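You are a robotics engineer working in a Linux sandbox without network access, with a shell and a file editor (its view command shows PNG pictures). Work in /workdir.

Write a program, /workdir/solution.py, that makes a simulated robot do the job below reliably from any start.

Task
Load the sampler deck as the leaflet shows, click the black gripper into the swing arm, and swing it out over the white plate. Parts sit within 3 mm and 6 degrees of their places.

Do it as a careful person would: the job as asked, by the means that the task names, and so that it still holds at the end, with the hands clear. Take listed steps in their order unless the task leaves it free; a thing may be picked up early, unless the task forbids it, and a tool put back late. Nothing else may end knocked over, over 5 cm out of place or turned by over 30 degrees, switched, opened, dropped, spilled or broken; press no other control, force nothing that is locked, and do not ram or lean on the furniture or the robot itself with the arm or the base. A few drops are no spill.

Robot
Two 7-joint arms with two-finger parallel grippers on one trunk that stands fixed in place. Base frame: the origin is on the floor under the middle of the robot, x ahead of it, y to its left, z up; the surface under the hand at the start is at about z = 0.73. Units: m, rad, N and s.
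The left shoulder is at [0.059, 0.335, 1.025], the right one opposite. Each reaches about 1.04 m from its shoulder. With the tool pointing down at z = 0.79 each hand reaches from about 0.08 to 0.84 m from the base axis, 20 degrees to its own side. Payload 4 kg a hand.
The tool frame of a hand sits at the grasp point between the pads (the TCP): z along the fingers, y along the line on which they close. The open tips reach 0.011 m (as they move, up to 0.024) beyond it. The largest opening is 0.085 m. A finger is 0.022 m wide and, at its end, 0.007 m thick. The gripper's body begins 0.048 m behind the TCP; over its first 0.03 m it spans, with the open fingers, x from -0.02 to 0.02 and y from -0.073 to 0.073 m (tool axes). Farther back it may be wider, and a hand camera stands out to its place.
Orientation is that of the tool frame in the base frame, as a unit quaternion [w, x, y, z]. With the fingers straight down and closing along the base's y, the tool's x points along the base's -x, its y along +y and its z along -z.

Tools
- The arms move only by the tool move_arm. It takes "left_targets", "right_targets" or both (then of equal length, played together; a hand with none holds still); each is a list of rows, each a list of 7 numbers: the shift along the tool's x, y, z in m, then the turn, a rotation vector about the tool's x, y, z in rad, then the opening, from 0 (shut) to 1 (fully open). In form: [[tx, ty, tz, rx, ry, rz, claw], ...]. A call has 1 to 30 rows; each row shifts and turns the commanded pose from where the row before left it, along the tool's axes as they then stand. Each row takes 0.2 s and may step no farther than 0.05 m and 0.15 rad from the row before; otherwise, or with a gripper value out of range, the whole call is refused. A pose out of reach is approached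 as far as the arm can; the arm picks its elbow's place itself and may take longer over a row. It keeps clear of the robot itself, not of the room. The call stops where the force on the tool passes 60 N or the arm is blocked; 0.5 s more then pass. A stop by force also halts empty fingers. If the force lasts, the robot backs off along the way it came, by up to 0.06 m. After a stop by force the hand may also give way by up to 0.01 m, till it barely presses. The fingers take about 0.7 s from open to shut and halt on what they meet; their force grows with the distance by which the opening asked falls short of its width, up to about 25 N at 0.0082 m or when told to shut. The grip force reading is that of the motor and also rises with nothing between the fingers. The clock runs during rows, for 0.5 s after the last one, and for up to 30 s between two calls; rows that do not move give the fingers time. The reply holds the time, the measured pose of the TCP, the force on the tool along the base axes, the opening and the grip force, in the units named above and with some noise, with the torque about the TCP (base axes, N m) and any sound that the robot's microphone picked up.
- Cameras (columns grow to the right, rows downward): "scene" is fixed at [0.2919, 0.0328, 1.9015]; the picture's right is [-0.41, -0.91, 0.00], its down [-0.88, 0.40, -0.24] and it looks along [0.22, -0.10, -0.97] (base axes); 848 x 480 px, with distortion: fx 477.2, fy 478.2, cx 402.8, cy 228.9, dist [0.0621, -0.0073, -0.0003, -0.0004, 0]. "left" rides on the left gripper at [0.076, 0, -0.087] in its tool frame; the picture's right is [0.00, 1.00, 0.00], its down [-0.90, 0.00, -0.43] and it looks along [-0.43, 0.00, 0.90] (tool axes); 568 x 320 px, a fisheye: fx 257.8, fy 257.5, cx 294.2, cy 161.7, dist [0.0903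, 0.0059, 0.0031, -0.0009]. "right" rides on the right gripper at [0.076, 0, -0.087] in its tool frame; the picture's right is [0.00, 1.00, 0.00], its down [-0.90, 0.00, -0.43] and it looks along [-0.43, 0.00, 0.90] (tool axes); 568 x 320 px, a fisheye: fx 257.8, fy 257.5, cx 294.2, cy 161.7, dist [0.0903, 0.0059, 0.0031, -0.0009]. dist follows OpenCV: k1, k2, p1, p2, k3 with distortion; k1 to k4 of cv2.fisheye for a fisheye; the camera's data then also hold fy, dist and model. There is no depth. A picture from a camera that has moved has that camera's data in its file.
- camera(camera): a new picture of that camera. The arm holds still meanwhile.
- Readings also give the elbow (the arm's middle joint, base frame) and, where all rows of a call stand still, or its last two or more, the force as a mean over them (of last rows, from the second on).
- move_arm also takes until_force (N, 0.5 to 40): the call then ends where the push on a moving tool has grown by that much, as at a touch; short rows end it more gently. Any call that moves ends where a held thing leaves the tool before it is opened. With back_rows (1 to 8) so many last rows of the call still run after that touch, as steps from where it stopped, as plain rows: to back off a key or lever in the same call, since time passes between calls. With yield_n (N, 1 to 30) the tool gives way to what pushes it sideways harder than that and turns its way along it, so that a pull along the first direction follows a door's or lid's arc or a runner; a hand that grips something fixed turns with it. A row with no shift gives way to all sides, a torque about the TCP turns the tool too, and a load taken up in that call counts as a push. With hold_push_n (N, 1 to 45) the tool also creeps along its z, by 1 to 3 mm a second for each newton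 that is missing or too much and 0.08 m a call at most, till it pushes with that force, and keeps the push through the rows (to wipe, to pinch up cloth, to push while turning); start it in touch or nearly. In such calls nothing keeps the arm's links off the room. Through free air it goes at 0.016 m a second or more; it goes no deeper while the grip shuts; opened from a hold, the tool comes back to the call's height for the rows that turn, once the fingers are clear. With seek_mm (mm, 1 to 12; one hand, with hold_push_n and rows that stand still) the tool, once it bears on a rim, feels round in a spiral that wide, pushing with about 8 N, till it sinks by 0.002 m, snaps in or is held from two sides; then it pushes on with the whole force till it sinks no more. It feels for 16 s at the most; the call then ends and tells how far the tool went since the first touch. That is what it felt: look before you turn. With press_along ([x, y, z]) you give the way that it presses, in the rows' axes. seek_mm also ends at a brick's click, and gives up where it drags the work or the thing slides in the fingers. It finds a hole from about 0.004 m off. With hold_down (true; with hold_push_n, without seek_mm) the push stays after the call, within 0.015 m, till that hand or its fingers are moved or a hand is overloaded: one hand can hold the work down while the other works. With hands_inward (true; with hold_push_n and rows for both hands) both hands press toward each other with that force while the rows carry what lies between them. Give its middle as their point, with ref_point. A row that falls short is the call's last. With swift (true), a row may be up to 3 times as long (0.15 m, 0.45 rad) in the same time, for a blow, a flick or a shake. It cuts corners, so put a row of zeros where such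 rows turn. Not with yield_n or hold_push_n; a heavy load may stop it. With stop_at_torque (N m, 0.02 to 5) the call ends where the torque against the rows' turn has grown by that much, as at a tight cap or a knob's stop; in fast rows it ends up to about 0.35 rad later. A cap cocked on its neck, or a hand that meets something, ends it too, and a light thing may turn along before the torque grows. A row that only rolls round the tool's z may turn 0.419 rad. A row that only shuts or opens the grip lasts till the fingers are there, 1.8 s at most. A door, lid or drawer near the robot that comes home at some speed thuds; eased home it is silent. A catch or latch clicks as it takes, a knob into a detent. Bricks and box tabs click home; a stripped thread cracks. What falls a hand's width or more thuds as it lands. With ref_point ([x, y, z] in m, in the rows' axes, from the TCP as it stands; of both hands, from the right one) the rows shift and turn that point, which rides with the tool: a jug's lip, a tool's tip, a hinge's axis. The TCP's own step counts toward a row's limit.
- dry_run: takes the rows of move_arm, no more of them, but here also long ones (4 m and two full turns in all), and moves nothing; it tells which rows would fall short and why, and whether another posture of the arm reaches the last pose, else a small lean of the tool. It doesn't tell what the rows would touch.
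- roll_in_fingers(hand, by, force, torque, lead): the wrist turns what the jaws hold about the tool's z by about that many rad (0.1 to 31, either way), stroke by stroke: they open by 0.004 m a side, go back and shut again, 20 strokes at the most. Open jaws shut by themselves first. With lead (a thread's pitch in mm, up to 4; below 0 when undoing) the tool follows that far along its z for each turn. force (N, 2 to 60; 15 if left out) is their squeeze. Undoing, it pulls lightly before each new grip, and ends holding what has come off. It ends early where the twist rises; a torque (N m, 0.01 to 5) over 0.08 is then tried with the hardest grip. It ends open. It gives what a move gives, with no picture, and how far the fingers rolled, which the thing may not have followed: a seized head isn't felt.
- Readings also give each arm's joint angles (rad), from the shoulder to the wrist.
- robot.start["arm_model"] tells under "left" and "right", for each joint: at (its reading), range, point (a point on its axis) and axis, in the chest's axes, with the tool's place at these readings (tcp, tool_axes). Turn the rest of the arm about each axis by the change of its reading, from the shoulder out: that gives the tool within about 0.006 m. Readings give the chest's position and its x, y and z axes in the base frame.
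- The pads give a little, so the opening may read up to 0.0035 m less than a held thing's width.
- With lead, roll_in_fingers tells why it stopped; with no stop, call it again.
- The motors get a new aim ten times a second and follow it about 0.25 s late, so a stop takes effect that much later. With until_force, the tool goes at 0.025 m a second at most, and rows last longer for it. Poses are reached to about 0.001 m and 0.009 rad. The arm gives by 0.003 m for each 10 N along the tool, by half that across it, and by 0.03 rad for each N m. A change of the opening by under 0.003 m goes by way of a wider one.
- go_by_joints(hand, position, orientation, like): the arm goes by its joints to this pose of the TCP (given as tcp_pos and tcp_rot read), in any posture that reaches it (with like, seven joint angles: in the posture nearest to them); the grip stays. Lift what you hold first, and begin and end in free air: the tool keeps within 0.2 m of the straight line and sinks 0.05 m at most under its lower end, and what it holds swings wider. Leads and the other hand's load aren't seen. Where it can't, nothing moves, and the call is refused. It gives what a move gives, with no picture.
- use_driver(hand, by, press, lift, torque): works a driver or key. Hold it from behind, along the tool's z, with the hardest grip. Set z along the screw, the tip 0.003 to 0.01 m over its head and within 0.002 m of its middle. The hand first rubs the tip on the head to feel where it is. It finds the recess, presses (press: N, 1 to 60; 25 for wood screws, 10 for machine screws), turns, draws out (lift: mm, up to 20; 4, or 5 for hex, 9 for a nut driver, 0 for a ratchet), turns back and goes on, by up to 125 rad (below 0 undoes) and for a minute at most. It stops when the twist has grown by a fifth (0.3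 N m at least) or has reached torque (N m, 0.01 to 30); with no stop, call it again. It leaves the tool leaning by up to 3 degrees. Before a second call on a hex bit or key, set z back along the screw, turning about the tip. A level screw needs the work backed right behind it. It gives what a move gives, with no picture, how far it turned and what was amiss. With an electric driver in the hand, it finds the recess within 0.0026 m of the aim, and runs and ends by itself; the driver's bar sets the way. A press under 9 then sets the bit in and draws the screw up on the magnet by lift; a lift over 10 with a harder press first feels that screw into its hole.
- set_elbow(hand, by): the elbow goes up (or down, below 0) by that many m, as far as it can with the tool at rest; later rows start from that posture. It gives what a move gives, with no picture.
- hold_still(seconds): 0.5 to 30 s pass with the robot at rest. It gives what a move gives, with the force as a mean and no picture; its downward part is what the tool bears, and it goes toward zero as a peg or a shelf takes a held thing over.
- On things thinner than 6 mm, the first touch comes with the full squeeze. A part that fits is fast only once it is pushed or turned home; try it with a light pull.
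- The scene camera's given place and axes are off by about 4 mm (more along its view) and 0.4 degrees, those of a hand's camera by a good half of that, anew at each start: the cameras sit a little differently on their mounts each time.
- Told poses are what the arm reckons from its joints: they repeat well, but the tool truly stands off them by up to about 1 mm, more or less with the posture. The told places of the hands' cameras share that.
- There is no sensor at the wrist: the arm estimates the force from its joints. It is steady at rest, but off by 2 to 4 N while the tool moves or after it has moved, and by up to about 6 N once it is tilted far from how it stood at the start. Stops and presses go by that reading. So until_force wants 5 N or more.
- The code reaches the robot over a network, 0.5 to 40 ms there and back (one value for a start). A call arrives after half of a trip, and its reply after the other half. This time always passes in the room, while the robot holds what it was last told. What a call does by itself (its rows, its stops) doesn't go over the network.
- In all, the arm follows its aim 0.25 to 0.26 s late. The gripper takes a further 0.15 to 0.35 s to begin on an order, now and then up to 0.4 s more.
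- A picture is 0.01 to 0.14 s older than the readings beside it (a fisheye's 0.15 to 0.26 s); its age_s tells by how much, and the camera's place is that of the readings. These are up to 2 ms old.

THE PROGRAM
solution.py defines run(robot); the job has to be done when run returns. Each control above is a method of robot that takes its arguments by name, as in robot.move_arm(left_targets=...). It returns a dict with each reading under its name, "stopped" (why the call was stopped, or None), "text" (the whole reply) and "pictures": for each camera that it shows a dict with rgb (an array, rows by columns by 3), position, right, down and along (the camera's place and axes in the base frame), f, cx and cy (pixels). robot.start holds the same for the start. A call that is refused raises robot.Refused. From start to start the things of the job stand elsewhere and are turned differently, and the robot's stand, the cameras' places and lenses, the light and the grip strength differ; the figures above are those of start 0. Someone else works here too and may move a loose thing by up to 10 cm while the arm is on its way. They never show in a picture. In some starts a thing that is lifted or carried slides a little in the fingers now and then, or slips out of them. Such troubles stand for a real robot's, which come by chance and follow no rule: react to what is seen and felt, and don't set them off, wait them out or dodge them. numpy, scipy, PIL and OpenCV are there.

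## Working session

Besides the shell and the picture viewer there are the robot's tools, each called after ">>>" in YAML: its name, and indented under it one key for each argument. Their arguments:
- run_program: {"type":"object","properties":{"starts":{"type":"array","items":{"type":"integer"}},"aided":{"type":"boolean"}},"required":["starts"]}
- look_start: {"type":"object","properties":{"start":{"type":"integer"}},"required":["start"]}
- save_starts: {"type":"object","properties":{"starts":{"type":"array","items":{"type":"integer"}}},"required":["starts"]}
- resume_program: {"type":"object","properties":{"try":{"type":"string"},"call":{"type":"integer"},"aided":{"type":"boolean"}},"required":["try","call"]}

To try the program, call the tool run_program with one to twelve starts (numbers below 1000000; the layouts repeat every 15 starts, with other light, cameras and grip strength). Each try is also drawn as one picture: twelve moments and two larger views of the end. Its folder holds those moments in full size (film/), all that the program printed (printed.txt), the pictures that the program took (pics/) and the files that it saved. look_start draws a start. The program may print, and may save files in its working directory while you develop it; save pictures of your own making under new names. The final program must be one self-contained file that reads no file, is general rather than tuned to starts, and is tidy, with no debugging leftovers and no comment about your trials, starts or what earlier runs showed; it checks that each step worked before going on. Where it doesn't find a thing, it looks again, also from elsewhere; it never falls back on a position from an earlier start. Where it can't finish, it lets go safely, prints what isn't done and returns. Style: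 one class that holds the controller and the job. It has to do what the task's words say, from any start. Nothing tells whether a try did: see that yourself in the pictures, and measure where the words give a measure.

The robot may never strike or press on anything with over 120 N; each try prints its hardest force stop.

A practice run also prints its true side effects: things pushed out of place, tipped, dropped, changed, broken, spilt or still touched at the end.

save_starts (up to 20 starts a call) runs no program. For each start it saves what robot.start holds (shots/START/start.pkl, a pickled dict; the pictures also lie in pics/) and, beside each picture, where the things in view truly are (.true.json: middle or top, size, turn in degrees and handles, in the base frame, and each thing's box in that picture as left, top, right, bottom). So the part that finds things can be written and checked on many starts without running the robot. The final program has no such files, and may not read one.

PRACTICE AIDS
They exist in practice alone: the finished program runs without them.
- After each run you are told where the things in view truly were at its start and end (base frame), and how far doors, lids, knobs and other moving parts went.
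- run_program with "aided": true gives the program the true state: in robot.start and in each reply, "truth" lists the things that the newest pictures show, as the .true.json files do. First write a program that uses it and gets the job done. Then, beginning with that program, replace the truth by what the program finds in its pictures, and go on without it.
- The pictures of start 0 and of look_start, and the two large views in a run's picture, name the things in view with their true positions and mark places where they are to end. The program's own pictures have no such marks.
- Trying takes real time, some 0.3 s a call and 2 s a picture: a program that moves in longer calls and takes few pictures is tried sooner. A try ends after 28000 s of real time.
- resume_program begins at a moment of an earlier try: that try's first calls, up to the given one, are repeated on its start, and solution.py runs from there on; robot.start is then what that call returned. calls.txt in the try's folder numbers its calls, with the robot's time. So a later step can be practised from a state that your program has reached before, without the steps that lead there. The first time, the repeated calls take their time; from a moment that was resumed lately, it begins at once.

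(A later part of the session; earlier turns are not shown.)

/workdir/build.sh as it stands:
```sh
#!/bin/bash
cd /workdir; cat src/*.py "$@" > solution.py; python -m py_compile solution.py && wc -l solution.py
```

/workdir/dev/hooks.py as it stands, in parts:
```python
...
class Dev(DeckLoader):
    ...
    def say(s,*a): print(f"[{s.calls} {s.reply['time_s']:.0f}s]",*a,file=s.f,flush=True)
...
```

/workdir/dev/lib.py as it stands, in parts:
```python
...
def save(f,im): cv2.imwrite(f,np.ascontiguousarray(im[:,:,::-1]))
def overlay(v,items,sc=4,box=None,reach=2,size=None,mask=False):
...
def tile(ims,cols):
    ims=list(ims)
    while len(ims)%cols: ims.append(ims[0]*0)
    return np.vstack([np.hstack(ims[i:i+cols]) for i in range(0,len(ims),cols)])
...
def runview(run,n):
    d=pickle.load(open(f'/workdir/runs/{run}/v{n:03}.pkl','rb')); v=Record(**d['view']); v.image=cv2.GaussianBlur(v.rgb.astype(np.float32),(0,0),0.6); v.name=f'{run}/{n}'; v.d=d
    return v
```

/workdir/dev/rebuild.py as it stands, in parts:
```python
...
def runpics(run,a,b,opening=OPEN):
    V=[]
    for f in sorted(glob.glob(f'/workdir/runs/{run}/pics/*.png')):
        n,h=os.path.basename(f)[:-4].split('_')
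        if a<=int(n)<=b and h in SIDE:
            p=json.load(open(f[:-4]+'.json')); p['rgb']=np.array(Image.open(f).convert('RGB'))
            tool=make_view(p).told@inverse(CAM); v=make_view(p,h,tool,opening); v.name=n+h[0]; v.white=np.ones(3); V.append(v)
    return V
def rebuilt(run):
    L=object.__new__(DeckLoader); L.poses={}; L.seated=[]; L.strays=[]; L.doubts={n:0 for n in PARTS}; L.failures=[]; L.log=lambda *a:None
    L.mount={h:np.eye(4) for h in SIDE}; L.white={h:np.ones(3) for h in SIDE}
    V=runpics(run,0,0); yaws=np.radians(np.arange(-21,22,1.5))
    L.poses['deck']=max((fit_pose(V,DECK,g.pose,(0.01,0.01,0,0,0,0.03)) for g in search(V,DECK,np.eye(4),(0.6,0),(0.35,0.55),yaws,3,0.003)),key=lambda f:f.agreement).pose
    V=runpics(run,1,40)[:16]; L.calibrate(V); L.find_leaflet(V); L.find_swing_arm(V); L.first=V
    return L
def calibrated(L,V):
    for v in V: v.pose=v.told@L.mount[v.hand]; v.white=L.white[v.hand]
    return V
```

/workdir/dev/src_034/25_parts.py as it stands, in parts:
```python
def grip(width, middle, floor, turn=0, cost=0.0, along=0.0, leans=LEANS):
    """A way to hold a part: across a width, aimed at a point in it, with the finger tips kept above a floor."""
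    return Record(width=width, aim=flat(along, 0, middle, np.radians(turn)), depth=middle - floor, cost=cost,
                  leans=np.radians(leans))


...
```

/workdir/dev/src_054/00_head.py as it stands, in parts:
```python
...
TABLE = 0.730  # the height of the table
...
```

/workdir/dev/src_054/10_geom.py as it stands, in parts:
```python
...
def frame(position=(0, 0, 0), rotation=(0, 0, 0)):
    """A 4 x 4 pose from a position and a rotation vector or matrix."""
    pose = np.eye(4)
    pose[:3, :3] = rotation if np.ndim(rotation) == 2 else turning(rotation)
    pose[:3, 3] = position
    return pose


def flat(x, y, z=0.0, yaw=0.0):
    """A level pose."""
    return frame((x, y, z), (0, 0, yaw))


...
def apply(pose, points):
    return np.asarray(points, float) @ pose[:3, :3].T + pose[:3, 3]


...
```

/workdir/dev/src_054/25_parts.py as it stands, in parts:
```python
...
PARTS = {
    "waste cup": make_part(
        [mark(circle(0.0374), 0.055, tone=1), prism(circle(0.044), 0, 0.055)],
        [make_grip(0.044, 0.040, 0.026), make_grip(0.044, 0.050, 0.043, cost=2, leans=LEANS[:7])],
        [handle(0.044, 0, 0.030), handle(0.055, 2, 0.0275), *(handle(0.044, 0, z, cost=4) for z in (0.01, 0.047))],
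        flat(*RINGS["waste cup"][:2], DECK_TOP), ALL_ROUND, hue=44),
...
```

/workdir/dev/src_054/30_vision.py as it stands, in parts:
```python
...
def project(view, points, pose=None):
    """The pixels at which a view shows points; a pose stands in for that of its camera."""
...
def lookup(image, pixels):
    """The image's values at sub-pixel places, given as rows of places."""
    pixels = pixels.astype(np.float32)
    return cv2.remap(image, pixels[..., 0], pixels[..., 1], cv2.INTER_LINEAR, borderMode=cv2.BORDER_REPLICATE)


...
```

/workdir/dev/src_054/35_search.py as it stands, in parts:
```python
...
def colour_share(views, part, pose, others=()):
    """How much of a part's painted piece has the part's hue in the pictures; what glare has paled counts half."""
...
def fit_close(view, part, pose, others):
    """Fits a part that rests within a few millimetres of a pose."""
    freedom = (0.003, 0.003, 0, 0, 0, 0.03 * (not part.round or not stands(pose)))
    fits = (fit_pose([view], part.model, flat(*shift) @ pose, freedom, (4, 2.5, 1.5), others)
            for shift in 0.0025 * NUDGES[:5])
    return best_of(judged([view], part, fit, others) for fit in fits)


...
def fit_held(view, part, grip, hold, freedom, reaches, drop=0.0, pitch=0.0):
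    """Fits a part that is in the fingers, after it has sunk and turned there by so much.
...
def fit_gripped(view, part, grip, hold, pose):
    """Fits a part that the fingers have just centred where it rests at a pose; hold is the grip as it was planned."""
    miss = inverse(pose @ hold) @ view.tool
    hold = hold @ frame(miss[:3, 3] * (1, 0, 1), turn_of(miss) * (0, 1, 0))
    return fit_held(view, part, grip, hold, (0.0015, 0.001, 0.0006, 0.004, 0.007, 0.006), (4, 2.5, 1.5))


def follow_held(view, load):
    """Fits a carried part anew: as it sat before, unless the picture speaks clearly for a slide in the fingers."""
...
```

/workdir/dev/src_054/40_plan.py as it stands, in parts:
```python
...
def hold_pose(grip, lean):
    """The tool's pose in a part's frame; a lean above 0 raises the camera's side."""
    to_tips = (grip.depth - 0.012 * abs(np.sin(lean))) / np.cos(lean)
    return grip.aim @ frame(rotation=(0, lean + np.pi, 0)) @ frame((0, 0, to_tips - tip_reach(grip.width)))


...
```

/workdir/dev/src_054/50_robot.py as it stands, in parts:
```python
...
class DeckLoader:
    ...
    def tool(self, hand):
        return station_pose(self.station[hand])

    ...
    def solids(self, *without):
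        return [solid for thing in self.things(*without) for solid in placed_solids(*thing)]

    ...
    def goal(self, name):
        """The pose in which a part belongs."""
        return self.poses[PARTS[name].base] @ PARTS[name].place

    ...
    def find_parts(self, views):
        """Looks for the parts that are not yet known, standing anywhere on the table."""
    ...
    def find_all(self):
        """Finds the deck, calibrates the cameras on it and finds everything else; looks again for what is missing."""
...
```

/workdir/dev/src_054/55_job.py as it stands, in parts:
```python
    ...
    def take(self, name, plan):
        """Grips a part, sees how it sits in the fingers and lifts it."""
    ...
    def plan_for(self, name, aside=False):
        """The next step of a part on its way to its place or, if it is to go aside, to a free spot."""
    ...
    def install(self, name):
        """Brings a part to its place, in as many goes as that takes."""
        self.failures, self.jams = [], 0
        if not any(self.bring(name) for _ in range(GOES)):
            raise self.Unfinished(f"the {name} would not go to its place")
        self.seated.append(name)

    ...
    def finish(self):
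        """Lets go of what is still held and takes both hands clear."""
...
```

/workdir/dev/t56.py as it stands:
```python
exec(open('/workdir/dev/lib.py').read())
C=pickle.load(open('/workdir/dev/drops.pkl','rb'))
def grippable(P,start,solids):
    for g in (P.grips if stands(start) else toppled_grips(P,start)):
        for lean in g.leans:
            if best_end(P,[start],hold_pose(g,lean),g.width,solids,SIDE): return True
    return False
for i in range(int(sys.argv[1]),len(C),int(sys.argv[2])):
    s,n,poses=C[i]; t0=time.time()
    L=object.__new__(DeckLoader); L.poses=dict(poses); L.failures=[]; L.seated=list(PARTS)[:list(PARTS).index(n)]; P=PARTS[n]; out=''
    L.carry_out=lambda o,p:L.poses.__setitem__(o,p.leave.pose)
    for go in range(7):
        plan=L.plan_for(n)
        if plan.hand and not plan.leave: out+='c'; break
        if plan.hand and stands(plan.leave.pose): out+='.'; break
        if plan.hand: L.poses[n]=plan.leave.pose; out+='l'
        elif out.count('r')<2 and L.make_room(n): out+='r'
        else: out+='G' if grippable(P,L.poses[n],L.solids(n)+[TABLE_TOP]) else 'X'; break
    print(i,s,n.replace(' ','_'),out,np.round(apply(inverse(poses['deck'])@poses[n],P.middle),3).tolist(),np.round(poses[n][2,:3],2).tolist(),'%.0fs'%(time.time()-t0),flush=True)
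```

```bash
cd /workdir && cat > dev/t57.py <<'EOF'
exec(open('/workdir/dev/rebuild.py').read())
run='054_start153'; L=rebuilt(run); V=calibrated(L,runpics(run,192,199,0.0176)); n='yellow tube'; P=PARTS[n]; g=P.grips[0]
v=V[0]; pose=flat(0.93,0.173,TABLE); tool=v.tool
lean=np.arccos(-tool[2,2]); print('lean',np.degrees(lean),tool[2,0])
pose=frame(np.r_[(tool@inverse(hold_pose(g,lean*np.sign(tool[2,0]))))[:2,3],TABLE],(tool@inverse(hold_pose(g,lean*np.sign(tool[2,0]))))[:3,:3])
f=fit_gripped(v,P,g,hold_pose(g,lean*np.sign(tool[2,0])),pose); print('first %.2f agr %.2f n %d col %.2f'%(f.merit,f.agreement,f.count,colour_share([v],P,f.pose)))
load=Record(part=P,grip=g,hold=f.hold,merit=f.merit,may_turn=False); ims=[overlay(v,[(P.model,f.pose)],size=400)]
for v in V[1:]:
    k=follow_held(v,load); print(v.name,'%.2f agr %.2f n %d col %.2f'%(k.merit,k.agreement,k.count,colour_share([v],P,k.pose)),np.round((k.hold-f.hold)[:3,3]*1000,1),v.white)
    px=project(v,apply(k.pose,P.core)); print(np.round(cv2.cvtColor(np.float32(lookup(v.image,px[None])/v.white/255),cv2.COLOR_RGB2HSV)[0][::6],2).tolist())
    ims.append(overlay(v,[(P.model,k.pose)],size=400))
save('v/a.png',tile(ims,3))
EOF
python dev/t57.py
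```

```text
lean 54.15935159202212 0.8106486169912689
first 0.83 agr 0.84 n 46 col 0.98
196l 0.64 agr 0.65 n 46 col 0.98 [ 0.  -0.1 -0.1] [1.0173 1.0006 0.9818]
[[50.560001373291016, 0.6499999761581421, 0.8500000238418579], [51.5099983215332, 0.5400000214576721, 0.9300000071525574], [61.63999938964844, 0.3700000047683716, 0.949999988079071], [49.54999923706055, 0.550000011920929, 0.9200000166893005], [57.59000015258789, 0.41999998688697815, 0.9399999976158142], [52.099998474121094, 0.5299999713897705, 0.9399999976158142], [61.959999084472656, 0.36000001430511475, 0.949999988079071], [49.06999969482422, 0.5699999928474426, 0.9100000262260437]]
199l 0.71 agr 0.71 n 45 col 0.98 [ 0.1 -0.1 -0.1] [1.0173 1.0006 0.9818]
[[50.06999969482422, 0.7099999785423279, 0.8100000023841858], [48.099998474121094, 0.6499999761581421, 0.9100000262260437], [57.959999084472656, 0.49000000953674316, 0.9700000286102295], [49.54999923706055, 0.6200000047683716, 0.9300000071525574], [53.52000045776367, 0.5400000214576721, 0.9700000286102295], [48.689998626708984, 0.6600000262260437, 0.9100000262260437], [59.15999984741211, 0.46000000834465027, 0.9700000286102295], [49.22999954223633, 0.6299999952316284, 0.9300000071525574]]
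```

View /workdir/v/a.png

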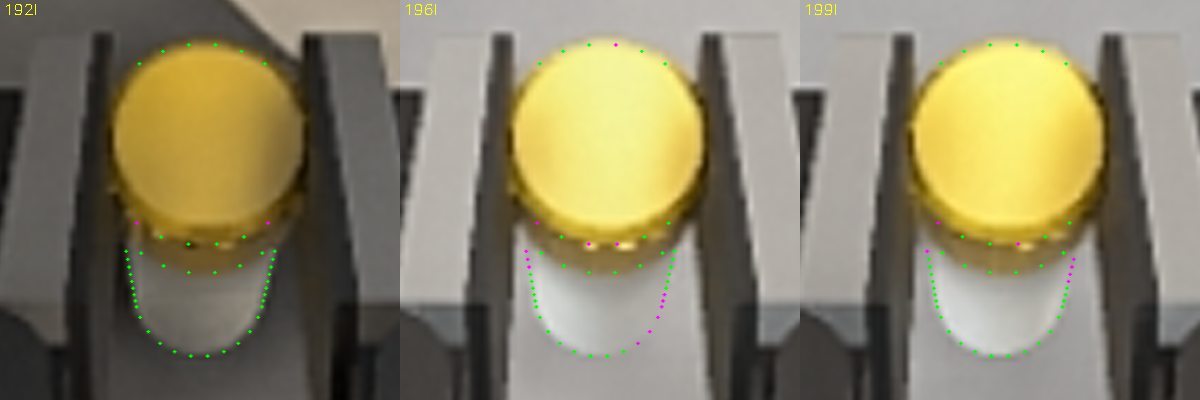

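```bash
cd /workdir && python - <<'EOF'
import glob,json,os,numpy as np
from PIL import Image, ImageDraw
fs=[f for f in sorted(glob.glob('runs/054_start153/pics/*.png')) if 200<=int(os.path.basename(f)[:3])<=233]
W=Image.new('RGB',(568*3,320*((len(fs)+2)//3)))
for k,f in enumerate(fs):
    im=Image.open(f); ImageDraw.Draw(im).text((4,4),os.path.basename(f)+str(json.load(open(f[:-3]+'json'))['position']),fill='red'); W.paste(im,(568*(k%3),320*(k//3)))
W.save('v/a.png')
EOF
```

```text
(no output)
```

View /workdir/v/a.png

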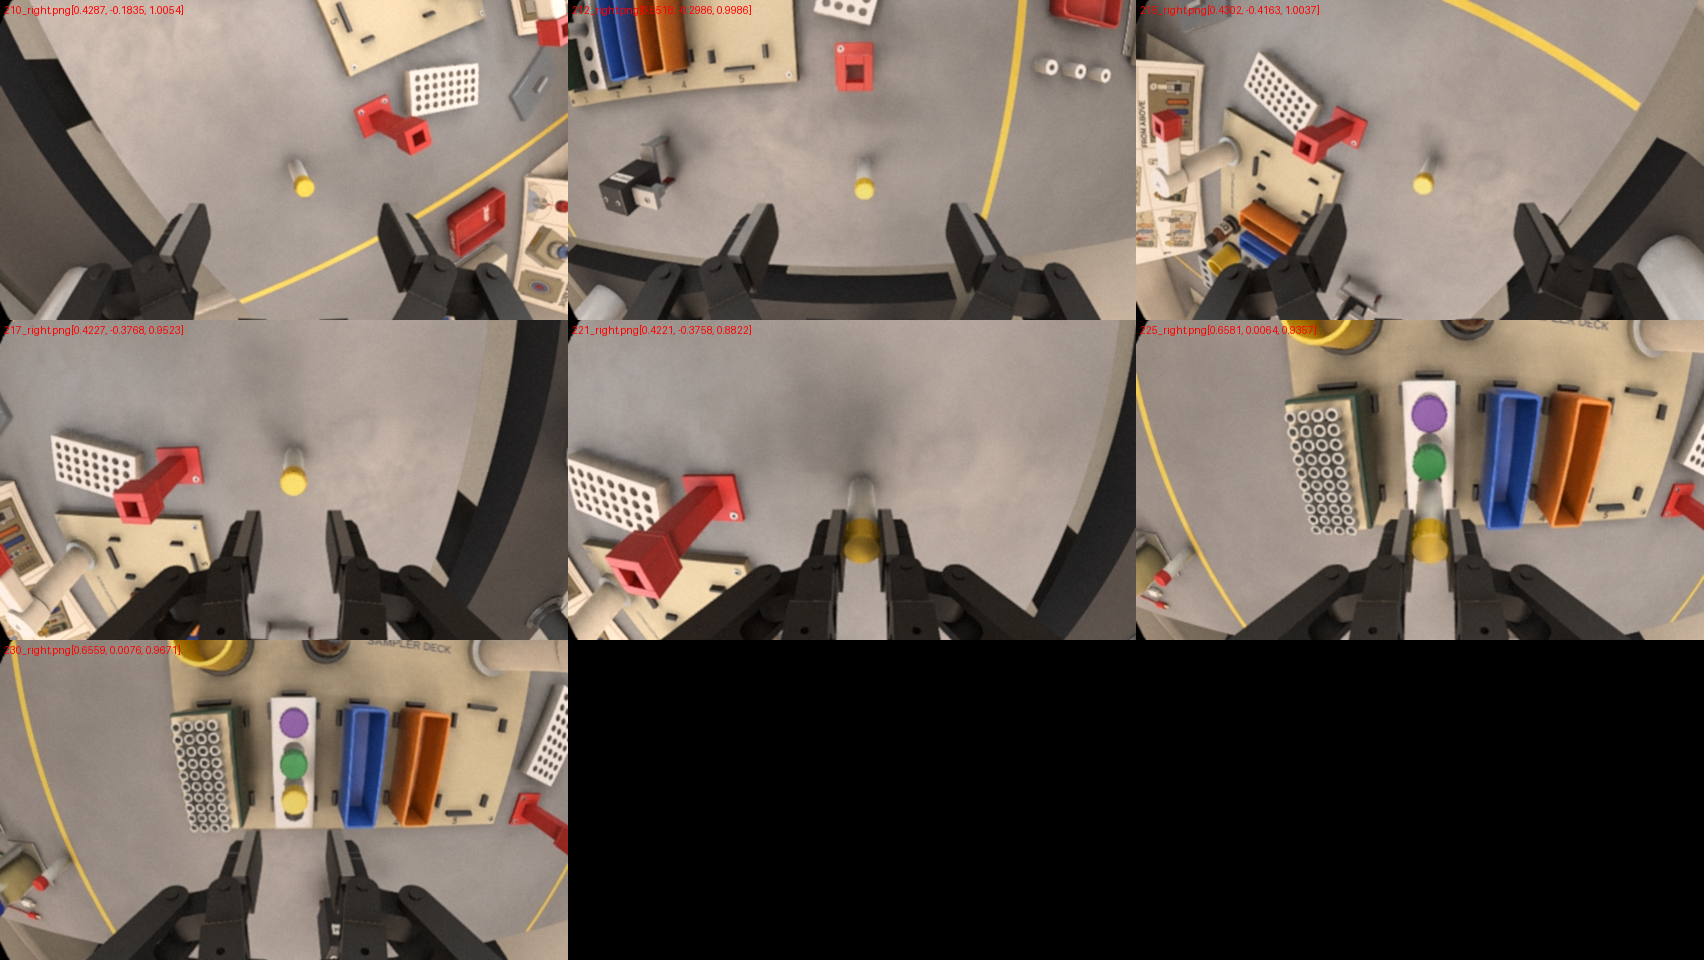

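```bash
cd /workdir && cat > dev/t57.py <<'EOF'
exec(open('/workdir/dev/rebuild.py').read())
run='054_start153'; L=rebuilt(run); L.find_parts(L.first); n='yellow tube'; P=PARTS[n]
for m in PARTS:
    if m==n: break
    L.poses[m]=L.goal(m); L.seated.append(m)
plan=L.plan_for(n); print(plan.hand,plan.final,np.degrees(np.arccos(-plan.hold[2,2])),plan.grip.depth)
c=calibrated(L,runpics(run,188,188,plan.take.opening))[0]; pose=fit_close(c,P,L.poses[n],L.solids(n,'deck')).pose
V=calibrated(L,runpics(run,192,199,0.0176)); print(np.round(inverse(pose@plan.take.turn@plan.hold)@V[0].tool,3))
f=fit_gripped(V[0],P,plan.grip,plan.hold,pose@plan.take.turn); print('first %.2f n %d'%(f.merit,f.count))
load=Record(part=P,grip=plan.grip,hold=f.hold,merit=f.merit,may_turn=False); ims=[overlay(V[0],[(P.model,f.pose)],size=400)]
for v in V[1:]:
    k=follow_held(v,load); print(v.name,'%.2f agr %.2f n %d col %.2f'%(k.merit,k.agreement,k.count,colour_share([v],P,k.pose)),np.round((k.hold-f.hold)[:3,3]*1000,1))
    ims.append(overlay(v,[(P.model,k.pose)],size=400))
save('v/a.png',tile(ims,3))
EOF
python dev/t57.py; python - <<'EOF'
import glob,os
run='054_start153'
pics=sorted(os.path.basename(f)[:-4] for f in glob.glob(f'/workdir/runs/{run}/pics/*.png') if not os.path.basename(f).startswith('000'))
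calls=[l.split() for l in open(f'/workdir/runs/{run}/calls.txt') if l[0].isdigit()]
cams=[i for i,c in enumerate(calls) if c[-1]=='camera']; names=dict(zip(cams,pics))
a=cams[pics.index('192_left')]; b=cams[pics.index('210_right')]
print([ (c[0],c[1],names.get(i,c[-1][:4])) for i,c in enumerate(calls) if a<=i<=b])
EOF
```

```text
left False 53.99999999999999 0.015
[[ 1.     0.003  0.003  0.   ]
 [-0.003  1.    -0.005  0.   ]
 [-0.003  0.005  1.    -0.001]
 [ 0.     0.     0.     1.   ]]
first 0.82 n 46
196l 0.64 agr 0.65 n 45 col 0.98 [ 0.  -0.  -0.1]
199l 0.73 agr 0.74 n 44 col 0.98 [ 0.1 -0.1 -0.1]
[('162', '315.4', '192_left'), ('163', '316.3', 'move'), ('164', '325.5', 'move'), ('165', '325.5', '196_left'), ('166', '327.0', 'move'), ('167', '331.2', 'move'), ('168', '331.2', '199_left'), ('169', '332.6', 'move'), ('170', '336.4', 'move'), ('171', '338.7', 'move'), ('172', '340.8', 'move'), ('173', '342.8', 'move'), ('174', '344.9', 'move'), ('175', '346.6', 'set_'), ('176', '351.2', 'move'), ('177', '355.3', 'move'), ('178', '355.4', '210_right')]
```

```bash
cd /workdir && cat > dev/upto.py <<'EOF'

def run(robot):
    d=Dev(robot)
    try:
        d.find_all(); d.say('white',d.white)
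        for n in list(PARTS)[:9]: d.install(n)
        d.finish()
    except Exception: print(traceback.format_exc()[-400:]); d.say(traceback.format_exc()[-900:])
EOF
./build.sh dev/hooks.py dev/upto.py; wc -l /tmp/t56[bc].txt
```

```text
2024 solution.py
  16 /tmp/t56b.txt
  16 /tmp/t56c.txt
  32 total
```

>>> run_program:
  starts: [153]
  aided: true

```text
start 153: the program ran to its end; ended at 359 s after 180 calls; force stops 0; side effects: none; picture: runs/055_start153/film.png
truly, at the start (base frame, m): tip rack middle [0.593, 0.283, 0.757], turned 85.0 degrees; tube block middle [0.651, 0.162, 0.745], turned 85.0 degrees; blue trough middle [0.429, 0.201, 0.751], turned 178.0 degrees; orange trough middle [0.699, 0.284, 0.751], turned -148.0 degrees; assay plate middle [0.632, -0.296, 0.739], turned -106.0 degrees; plate cover middle [0.822, -0.362, 0.741], turned -64.0 degrees; dye vial middle [0.645, -0.416, 0.761], turned -13.0 degrees; waste cup middle [0.836, -0.457, 0.757], turned 95.0 degrees; red cryo tube middle [0.457, 0.339, 0.762], turned 52.0 degrees; yellow cryo tube middle [0.93, 0.173, 0.762], turned -180.0 degrees; green cryo tube middle [0.435, 0.094, 0.762], turned 50.0 degrees; purple cryo tube middle [0.51, 0.319, 0.762], turned 100.0 degrees; plate gripper middle [0.428, -0.054, 0.782], turned -101.0 degrees; swing arm middle [0.705, -0.2, 0.849], turned to 0.0 degrees (shut 0.0, open 90.0)
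truly, at the end (base frame, m): tip rack middle [0.595, 0.075, 0.769], turned 90.0 degrees; tube block middle [0.595, 0.006, 0.757], turned 90.0 degrees; blue trough middle [0.595, -0.05, 0.763], turned -90.0 degrees; orange trough middle [0.595, -0.102, 0.763], turned 90.0 degrees; assay plate middle [0.632, -0.296, 0.739], turned -106.0 degrees; plate cover middle [0.822, -0.362, 0.741], turned -64.0 degrees; dye vial middle [0.697, -0.02, 0.773], turned 32.0 degrees; waste cup middle [0.697, 0.065, 0.77], turned 155.0 degrees; red cryo tube middle [0.457, 0.339, 0.762], turned 52.0 degrees; yellow cryo tube middle [0.582, 0.006, 0.778], turned 45.0 degrees; green cryo tube middle [0.608, 0.007, 0.778], turned 171.0 degrees; purple cryo tube middle [0.635, 0.006, 0.778], turned 39.0 degrees; plate gripper middle [0.428, -0.054, 0.782], turned -101.0 degrees; blue fitting middle [0.411, 0.518, 0.736], turned 0.0 degrees; yellow fitting middle [0.374, 0.53, 0.736], turned 0.0 degrees; green fitting middle [0.448, 0.53, 0.736], turned 0.0 degrees
truly, parts that move: swing arm turns from 0 (shut) to 90 (open) degrees: 0 at the start, 0 to 0 on the way, 0 at the end
Setback with the yellow tube: it is not seen in the fingers.
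```

```bash
cd /workdir && cp dev/final_054.py solution.py; R=$(ls -d runs/*_start153 | tail -1); grep white $R/log.txt; awk '/===== yellow tube/{p=1} p' $R/log.txt | cut -c1-180 | head -14; wc -l /tmp/t56[bc].txt
```

```text
[26 32s] white {'left': array([1.0172852, 1.000565 , 0.9817217], dtype=float32), 'right': array([1.0762358 , 0.9912616 , 0.93260705], dtype=float32)}
[140 261s] ===== yellow tube left w 0.018 turn 0 RELAY lean 46 cost 5.8 [34.0, 34.0]
[142 269s] take  v49 [-0.3, 0.0, 0.0] [0.0, 0.0, 0.0] agr 0.80 m 0.79 n73 TRUE-est [2, -1, -1] tilt 0
[145 275s] grip F[0.7, 1.1, 0.3] op0.018 g31.9
[146 275s] held  v50 [-0.5, -0.2, 0.2] [0.1, -0.0, 0.1] agr 0.71 m 0.70 n40 TRUE-est [1, 0, 2] tilt 1
[149 286s] held  v51 [0.1, 0.0, 0.0] [-0.0, 0.0, -0.0] agr 0.22 m 0.22 n42 TRUE-est [0, -1, 2] tilt 1
[149 286s] note yellow tube SETBACK it is not seen in the fingers
[152 290s] held  v52 [0.2, 0.3, 0.0] [-0.0, 0.0, -0.0] agr 0.44 m 0.44 n40 TRUE-est [0, -1, 2] tilt 0
[152 290s] align [1.3, 1.1, -0.2, 2.7, 5.9, 0.1] reg [-0.5, -0.6, 0.1] [-0.1, 0.0, -0.0]
[154 296s] seat [0.6, -0.4, 0.4, -4.8, 0.8, 4.9] F[3.7, 0.4, 2.1] op0.018 g32.0
[165 320s] astray yellow tube m 0.60 [424.1, -179.6, 728.2] up 1.00 TRUE-est [1, 0, 1] tilt 0
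[165 320s] ===== yellow tube right w 0.018 turn 0 final lean -0 cost 1.3 [34.0, 34.0]
[167 333s] take  v56 [-0.0, -0.2, 0.0] [0.0, 0.0, 0.0] agr 0.77 m 0.76 n76 TRUE-est [1, 0, 1] tilt 0
[170 339s] grip F[-1.3, 1.1, -0.2] op0.0177 g32.0
[171 339s] held  v57 [-0.4, 0.0, 0.4] [-0.1, -0.1, -0.0] agr 0.62 m 0.61 n45 TRUE-est [1, 1, -1] tilt 1
  76 /tmp/t56b.txt
  70 /tmp/t56c.txt
 146 total
```

```bash
cd /workdir && cat > dev/t58.py <<'EOF'
exec(open('/workdir/dev/lib.py').read())
V=[runview('055_start153',k) for k in (50,51,52)]; P=PARTS['yellow tube']; n,g,hold=V[0].d['extra']; g=Record(**g)
f=fit_held(V[0],P,g,hold,(0.0015, 0.001, 0.0006, 0.004, 0.007, 0.006), (4, 2.5, 1.5)); print(f.merit)
load=Record(part=P,grip=g,hold=f.hold,merit=f.merit,may_turn=False); ims=[overlay(V[0],[(P.model,f.pose)],size=400)]
for v in V[1:]:
    k=follow_held(v,load); print(k.merit); ims.append(overlay(v,[(P.model,k.pose)],size=400))
save('v/a.png',tile(ims,3))
EOF
python dev/t58.py; sed -n 60,140p src/30_vision.py; grep -l "not seen in the fingers" runs/*/printed.txt
```

```text
0.6561876186002256
0.26089925662096813
0.4760740904705638
def match_edges(view, model, pose, reach, others=()):
    """For each visible point on the model's edges, the picture's edge within reach pixels across it."""
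    eye = apply(inverse(pose), view.pose[:3, 3])
    rows = model.edges
    sight = unit(eye - rows[:, :3])
    front_a, front_b = (rows[:, 6:9] * sight).sum(1) > 0, (rows[:, 9:12] * sight).sum(1) > 0
    index = np.flatnonzero(np.where(rows[:, 15] > 0, front_a | front_b, front_a ^ front_b))
    index = index[in_sight(view, project(view, apply(pose, rows[index, :3])))]
    index = index[~hidden(rows[index, :3], eye, model.solids)]
    index = index[unobstructed(view, apply(pose, rows[index, :3]), others)]
    if len(index) < 4:
        return None
    rows = rows[index]
    pixels = project(view, apply(pose, rows[:, :3]))
    along = unit(project(view, apply(pose, rows[:, :3] + 1e-3 * rows[:, 3:6])) - pixels)
    across = along[:, ::-1] * (1, -1)
    across *= np.where(((project(view, apply(pose, rows[:, 12:15])) - pixels) * across).sum(1) > 0, -1, 1)[:, None]
    steps = np.arange(-int(2 * reach) - 2, int(2 * reach) + 3) / 2
    line = pixels[:, None] + steps[:, None] * across[:, None]
    profile = sum(lookup(view.image, line + shift * along[:, None]) for shift in (-1, 0, 1)) / 3
    slope = (profile[:, 2:] - profile[:, :-2]) / (profile[:, 1:-1].mean(2, keepdims=True) + 60) * 180
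    strength = np.linalg.norm(slope, axis=2) * (slope.sum(2) * rows[:, 16:17] >= 0)
    before, here, after = strength[:, :-2], strength[:, 1:-1], strength[:, 2:]
    steps = steps[2:-2]
    merit = np.sqrt(here) * (here >= before) * (here > after) * np.exp(-(steps / reach) ** 2)
    each, best = np.arange(len(rows)), merit.argmax(1)
    before, here, after = before[each, best], here[each, best], after[each, best]
    offset = steps[best] + 0.25 * np.clip((after - before) / (2 * here - before - after + 1e-6), -1, 1)
    weight = np.clip((here - 3) / 12, 0, 1) * (merit[each, best] > 0)
    return Record(view=view, index=index, points=rows[:, :3], across=across, offset=offset, weight=weight,
                  target=pixels + offset[:, None] * across)


def edge_errors(match, pose, camera=None):
    """By how many pixels the model's edges miss those matched to them."""
    return ((project(match.view, apply(pose, match.points), camera) - match.target) * match.across).sum(1)


def robust_solve(errors, weight, start, sigma, scale, rounds=3):
    """Least squares that discounts errors over scale pixels; sigma is each unknown's prior spread about 0."""
    x = start.copy()
    for _ in range(rounds):
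        error = errors(x)
        slopes = np.array([(errors(x + 1e-5 * step) - error) / 1e-5 for step in np.eye(len(x))]).T
        trust = weight / (1 + (error / scale) ** 2) ** 2 / PIXEL_NOISE ** 2
        normal = slopes.T @ (slopes * trust[:, None]) + np.diag(sigma ** -2.0)
        x -= np.linalg.solve(normal, slopes.T @ (trust * error) + x / sigma ** 2)
    return x


def fit_pose(views, model, pose, freedom, reaches=(6, 4, 2.5, 1.5), others=(), axes=None):
    """Moves a model till its edges lie on the pictures' edges.

    freedom is how far it may be off along and about each of the axes (0: held); these are the base's
    axes through the model's origin unless given. The result tells the share of edges that agree.
    """
    axes = frame(pose[:3, 3]) if axes is None else axes
    local = inverse(axes) @ pose
    sigma = np.array(freedom, float)
    free = sigma > 0

    def posed(x):
        full = np.zeros(6)
        full[free] = x
        return axes @ frame(full[:3], full[3:]) @ local

    def errors(x):
        trial = posed(x)
        return np.concatenate([edge_errors(match, trial) for match in matches])

    x = np.zeros(free.sum())
    for reach in reaches:
        matches = [m for m in (match_edges(view, model, posed(x), reach, others) for view in views) if m]
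        if not matches:
            return Record(pose=pose, agreement=0.0, count=0)
        weight = np.concatenate([match.weight for match in matches])
        x = robust_solve(errors, weight, x, sigma[free], 0.6 * reach)
    agreement = float(np.mean(weight * np.exp(-(errors(x) / 0.9) ** 2)))
    return Record(pose=posed(x), agreement=agreement, count=len(weight))


runs/041_start125/printed.txt
runs/054_start153/printed.txt
runs/055_start153/printed.txt
```

View /workdir/v/a.png

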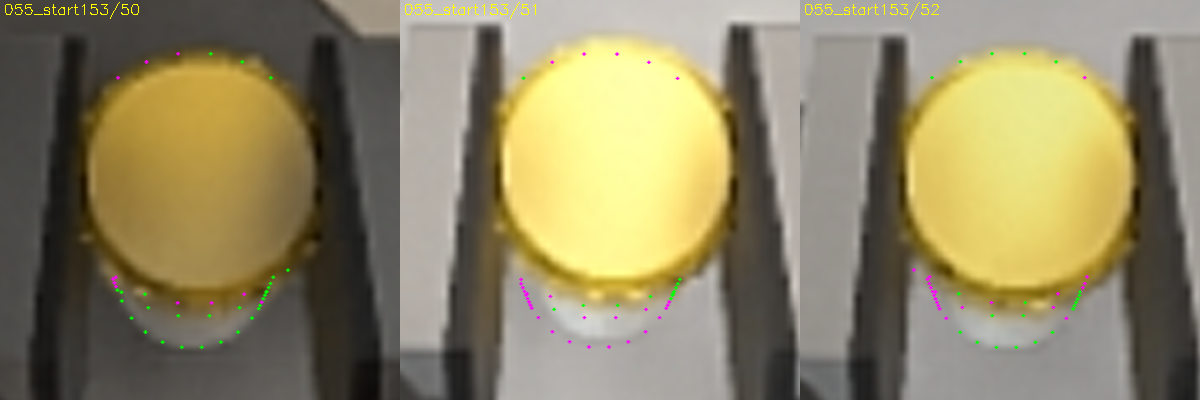

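```bash
cd /workdir && md5sum solution.py dev/final_054.py && wc -l solution.py && (awk '$4~/[GXlr]$/' /tmp/t56?.txt | head -20; wc -l /tmp/t56?.txt; pgrep -af t56.py); pkill -f t56.py; ls; ls runs 2>/dev/null | tail -3
```

```text
63cad6a21bc7043f4aa982174374d64a  solution.py
63cad6a21bc7043f4aa982174374d64a  dev/final_054.py
1942 solution.py
2 0 waste_cup X [0.123, -0.083, 0.028] [-0.13, 0.97, 0.22] 5s
159 3 waste_cup X [0.111, -0.08, 0.036] [-0.36, 0.15, 0.92] 4s
215 4 dye_vial rX [0.081, -0.174, 0.026] [-0.13, 0.99, -0.0] 6s
208 4 waste_cup rX [0.125, -0.135, 0.028] [0.0, 0.0, 1.0] 21s
  177 /tmp/t56a.txt
   77 /tmp/t56b.txt
   70 /tmp/t56c.txt
  324 total
__pycache__
build.sh
data
dev
final.sh
pics
runs
set
shots
solution.py
src
start0
v
054_start158
054_start159
055_start153
```

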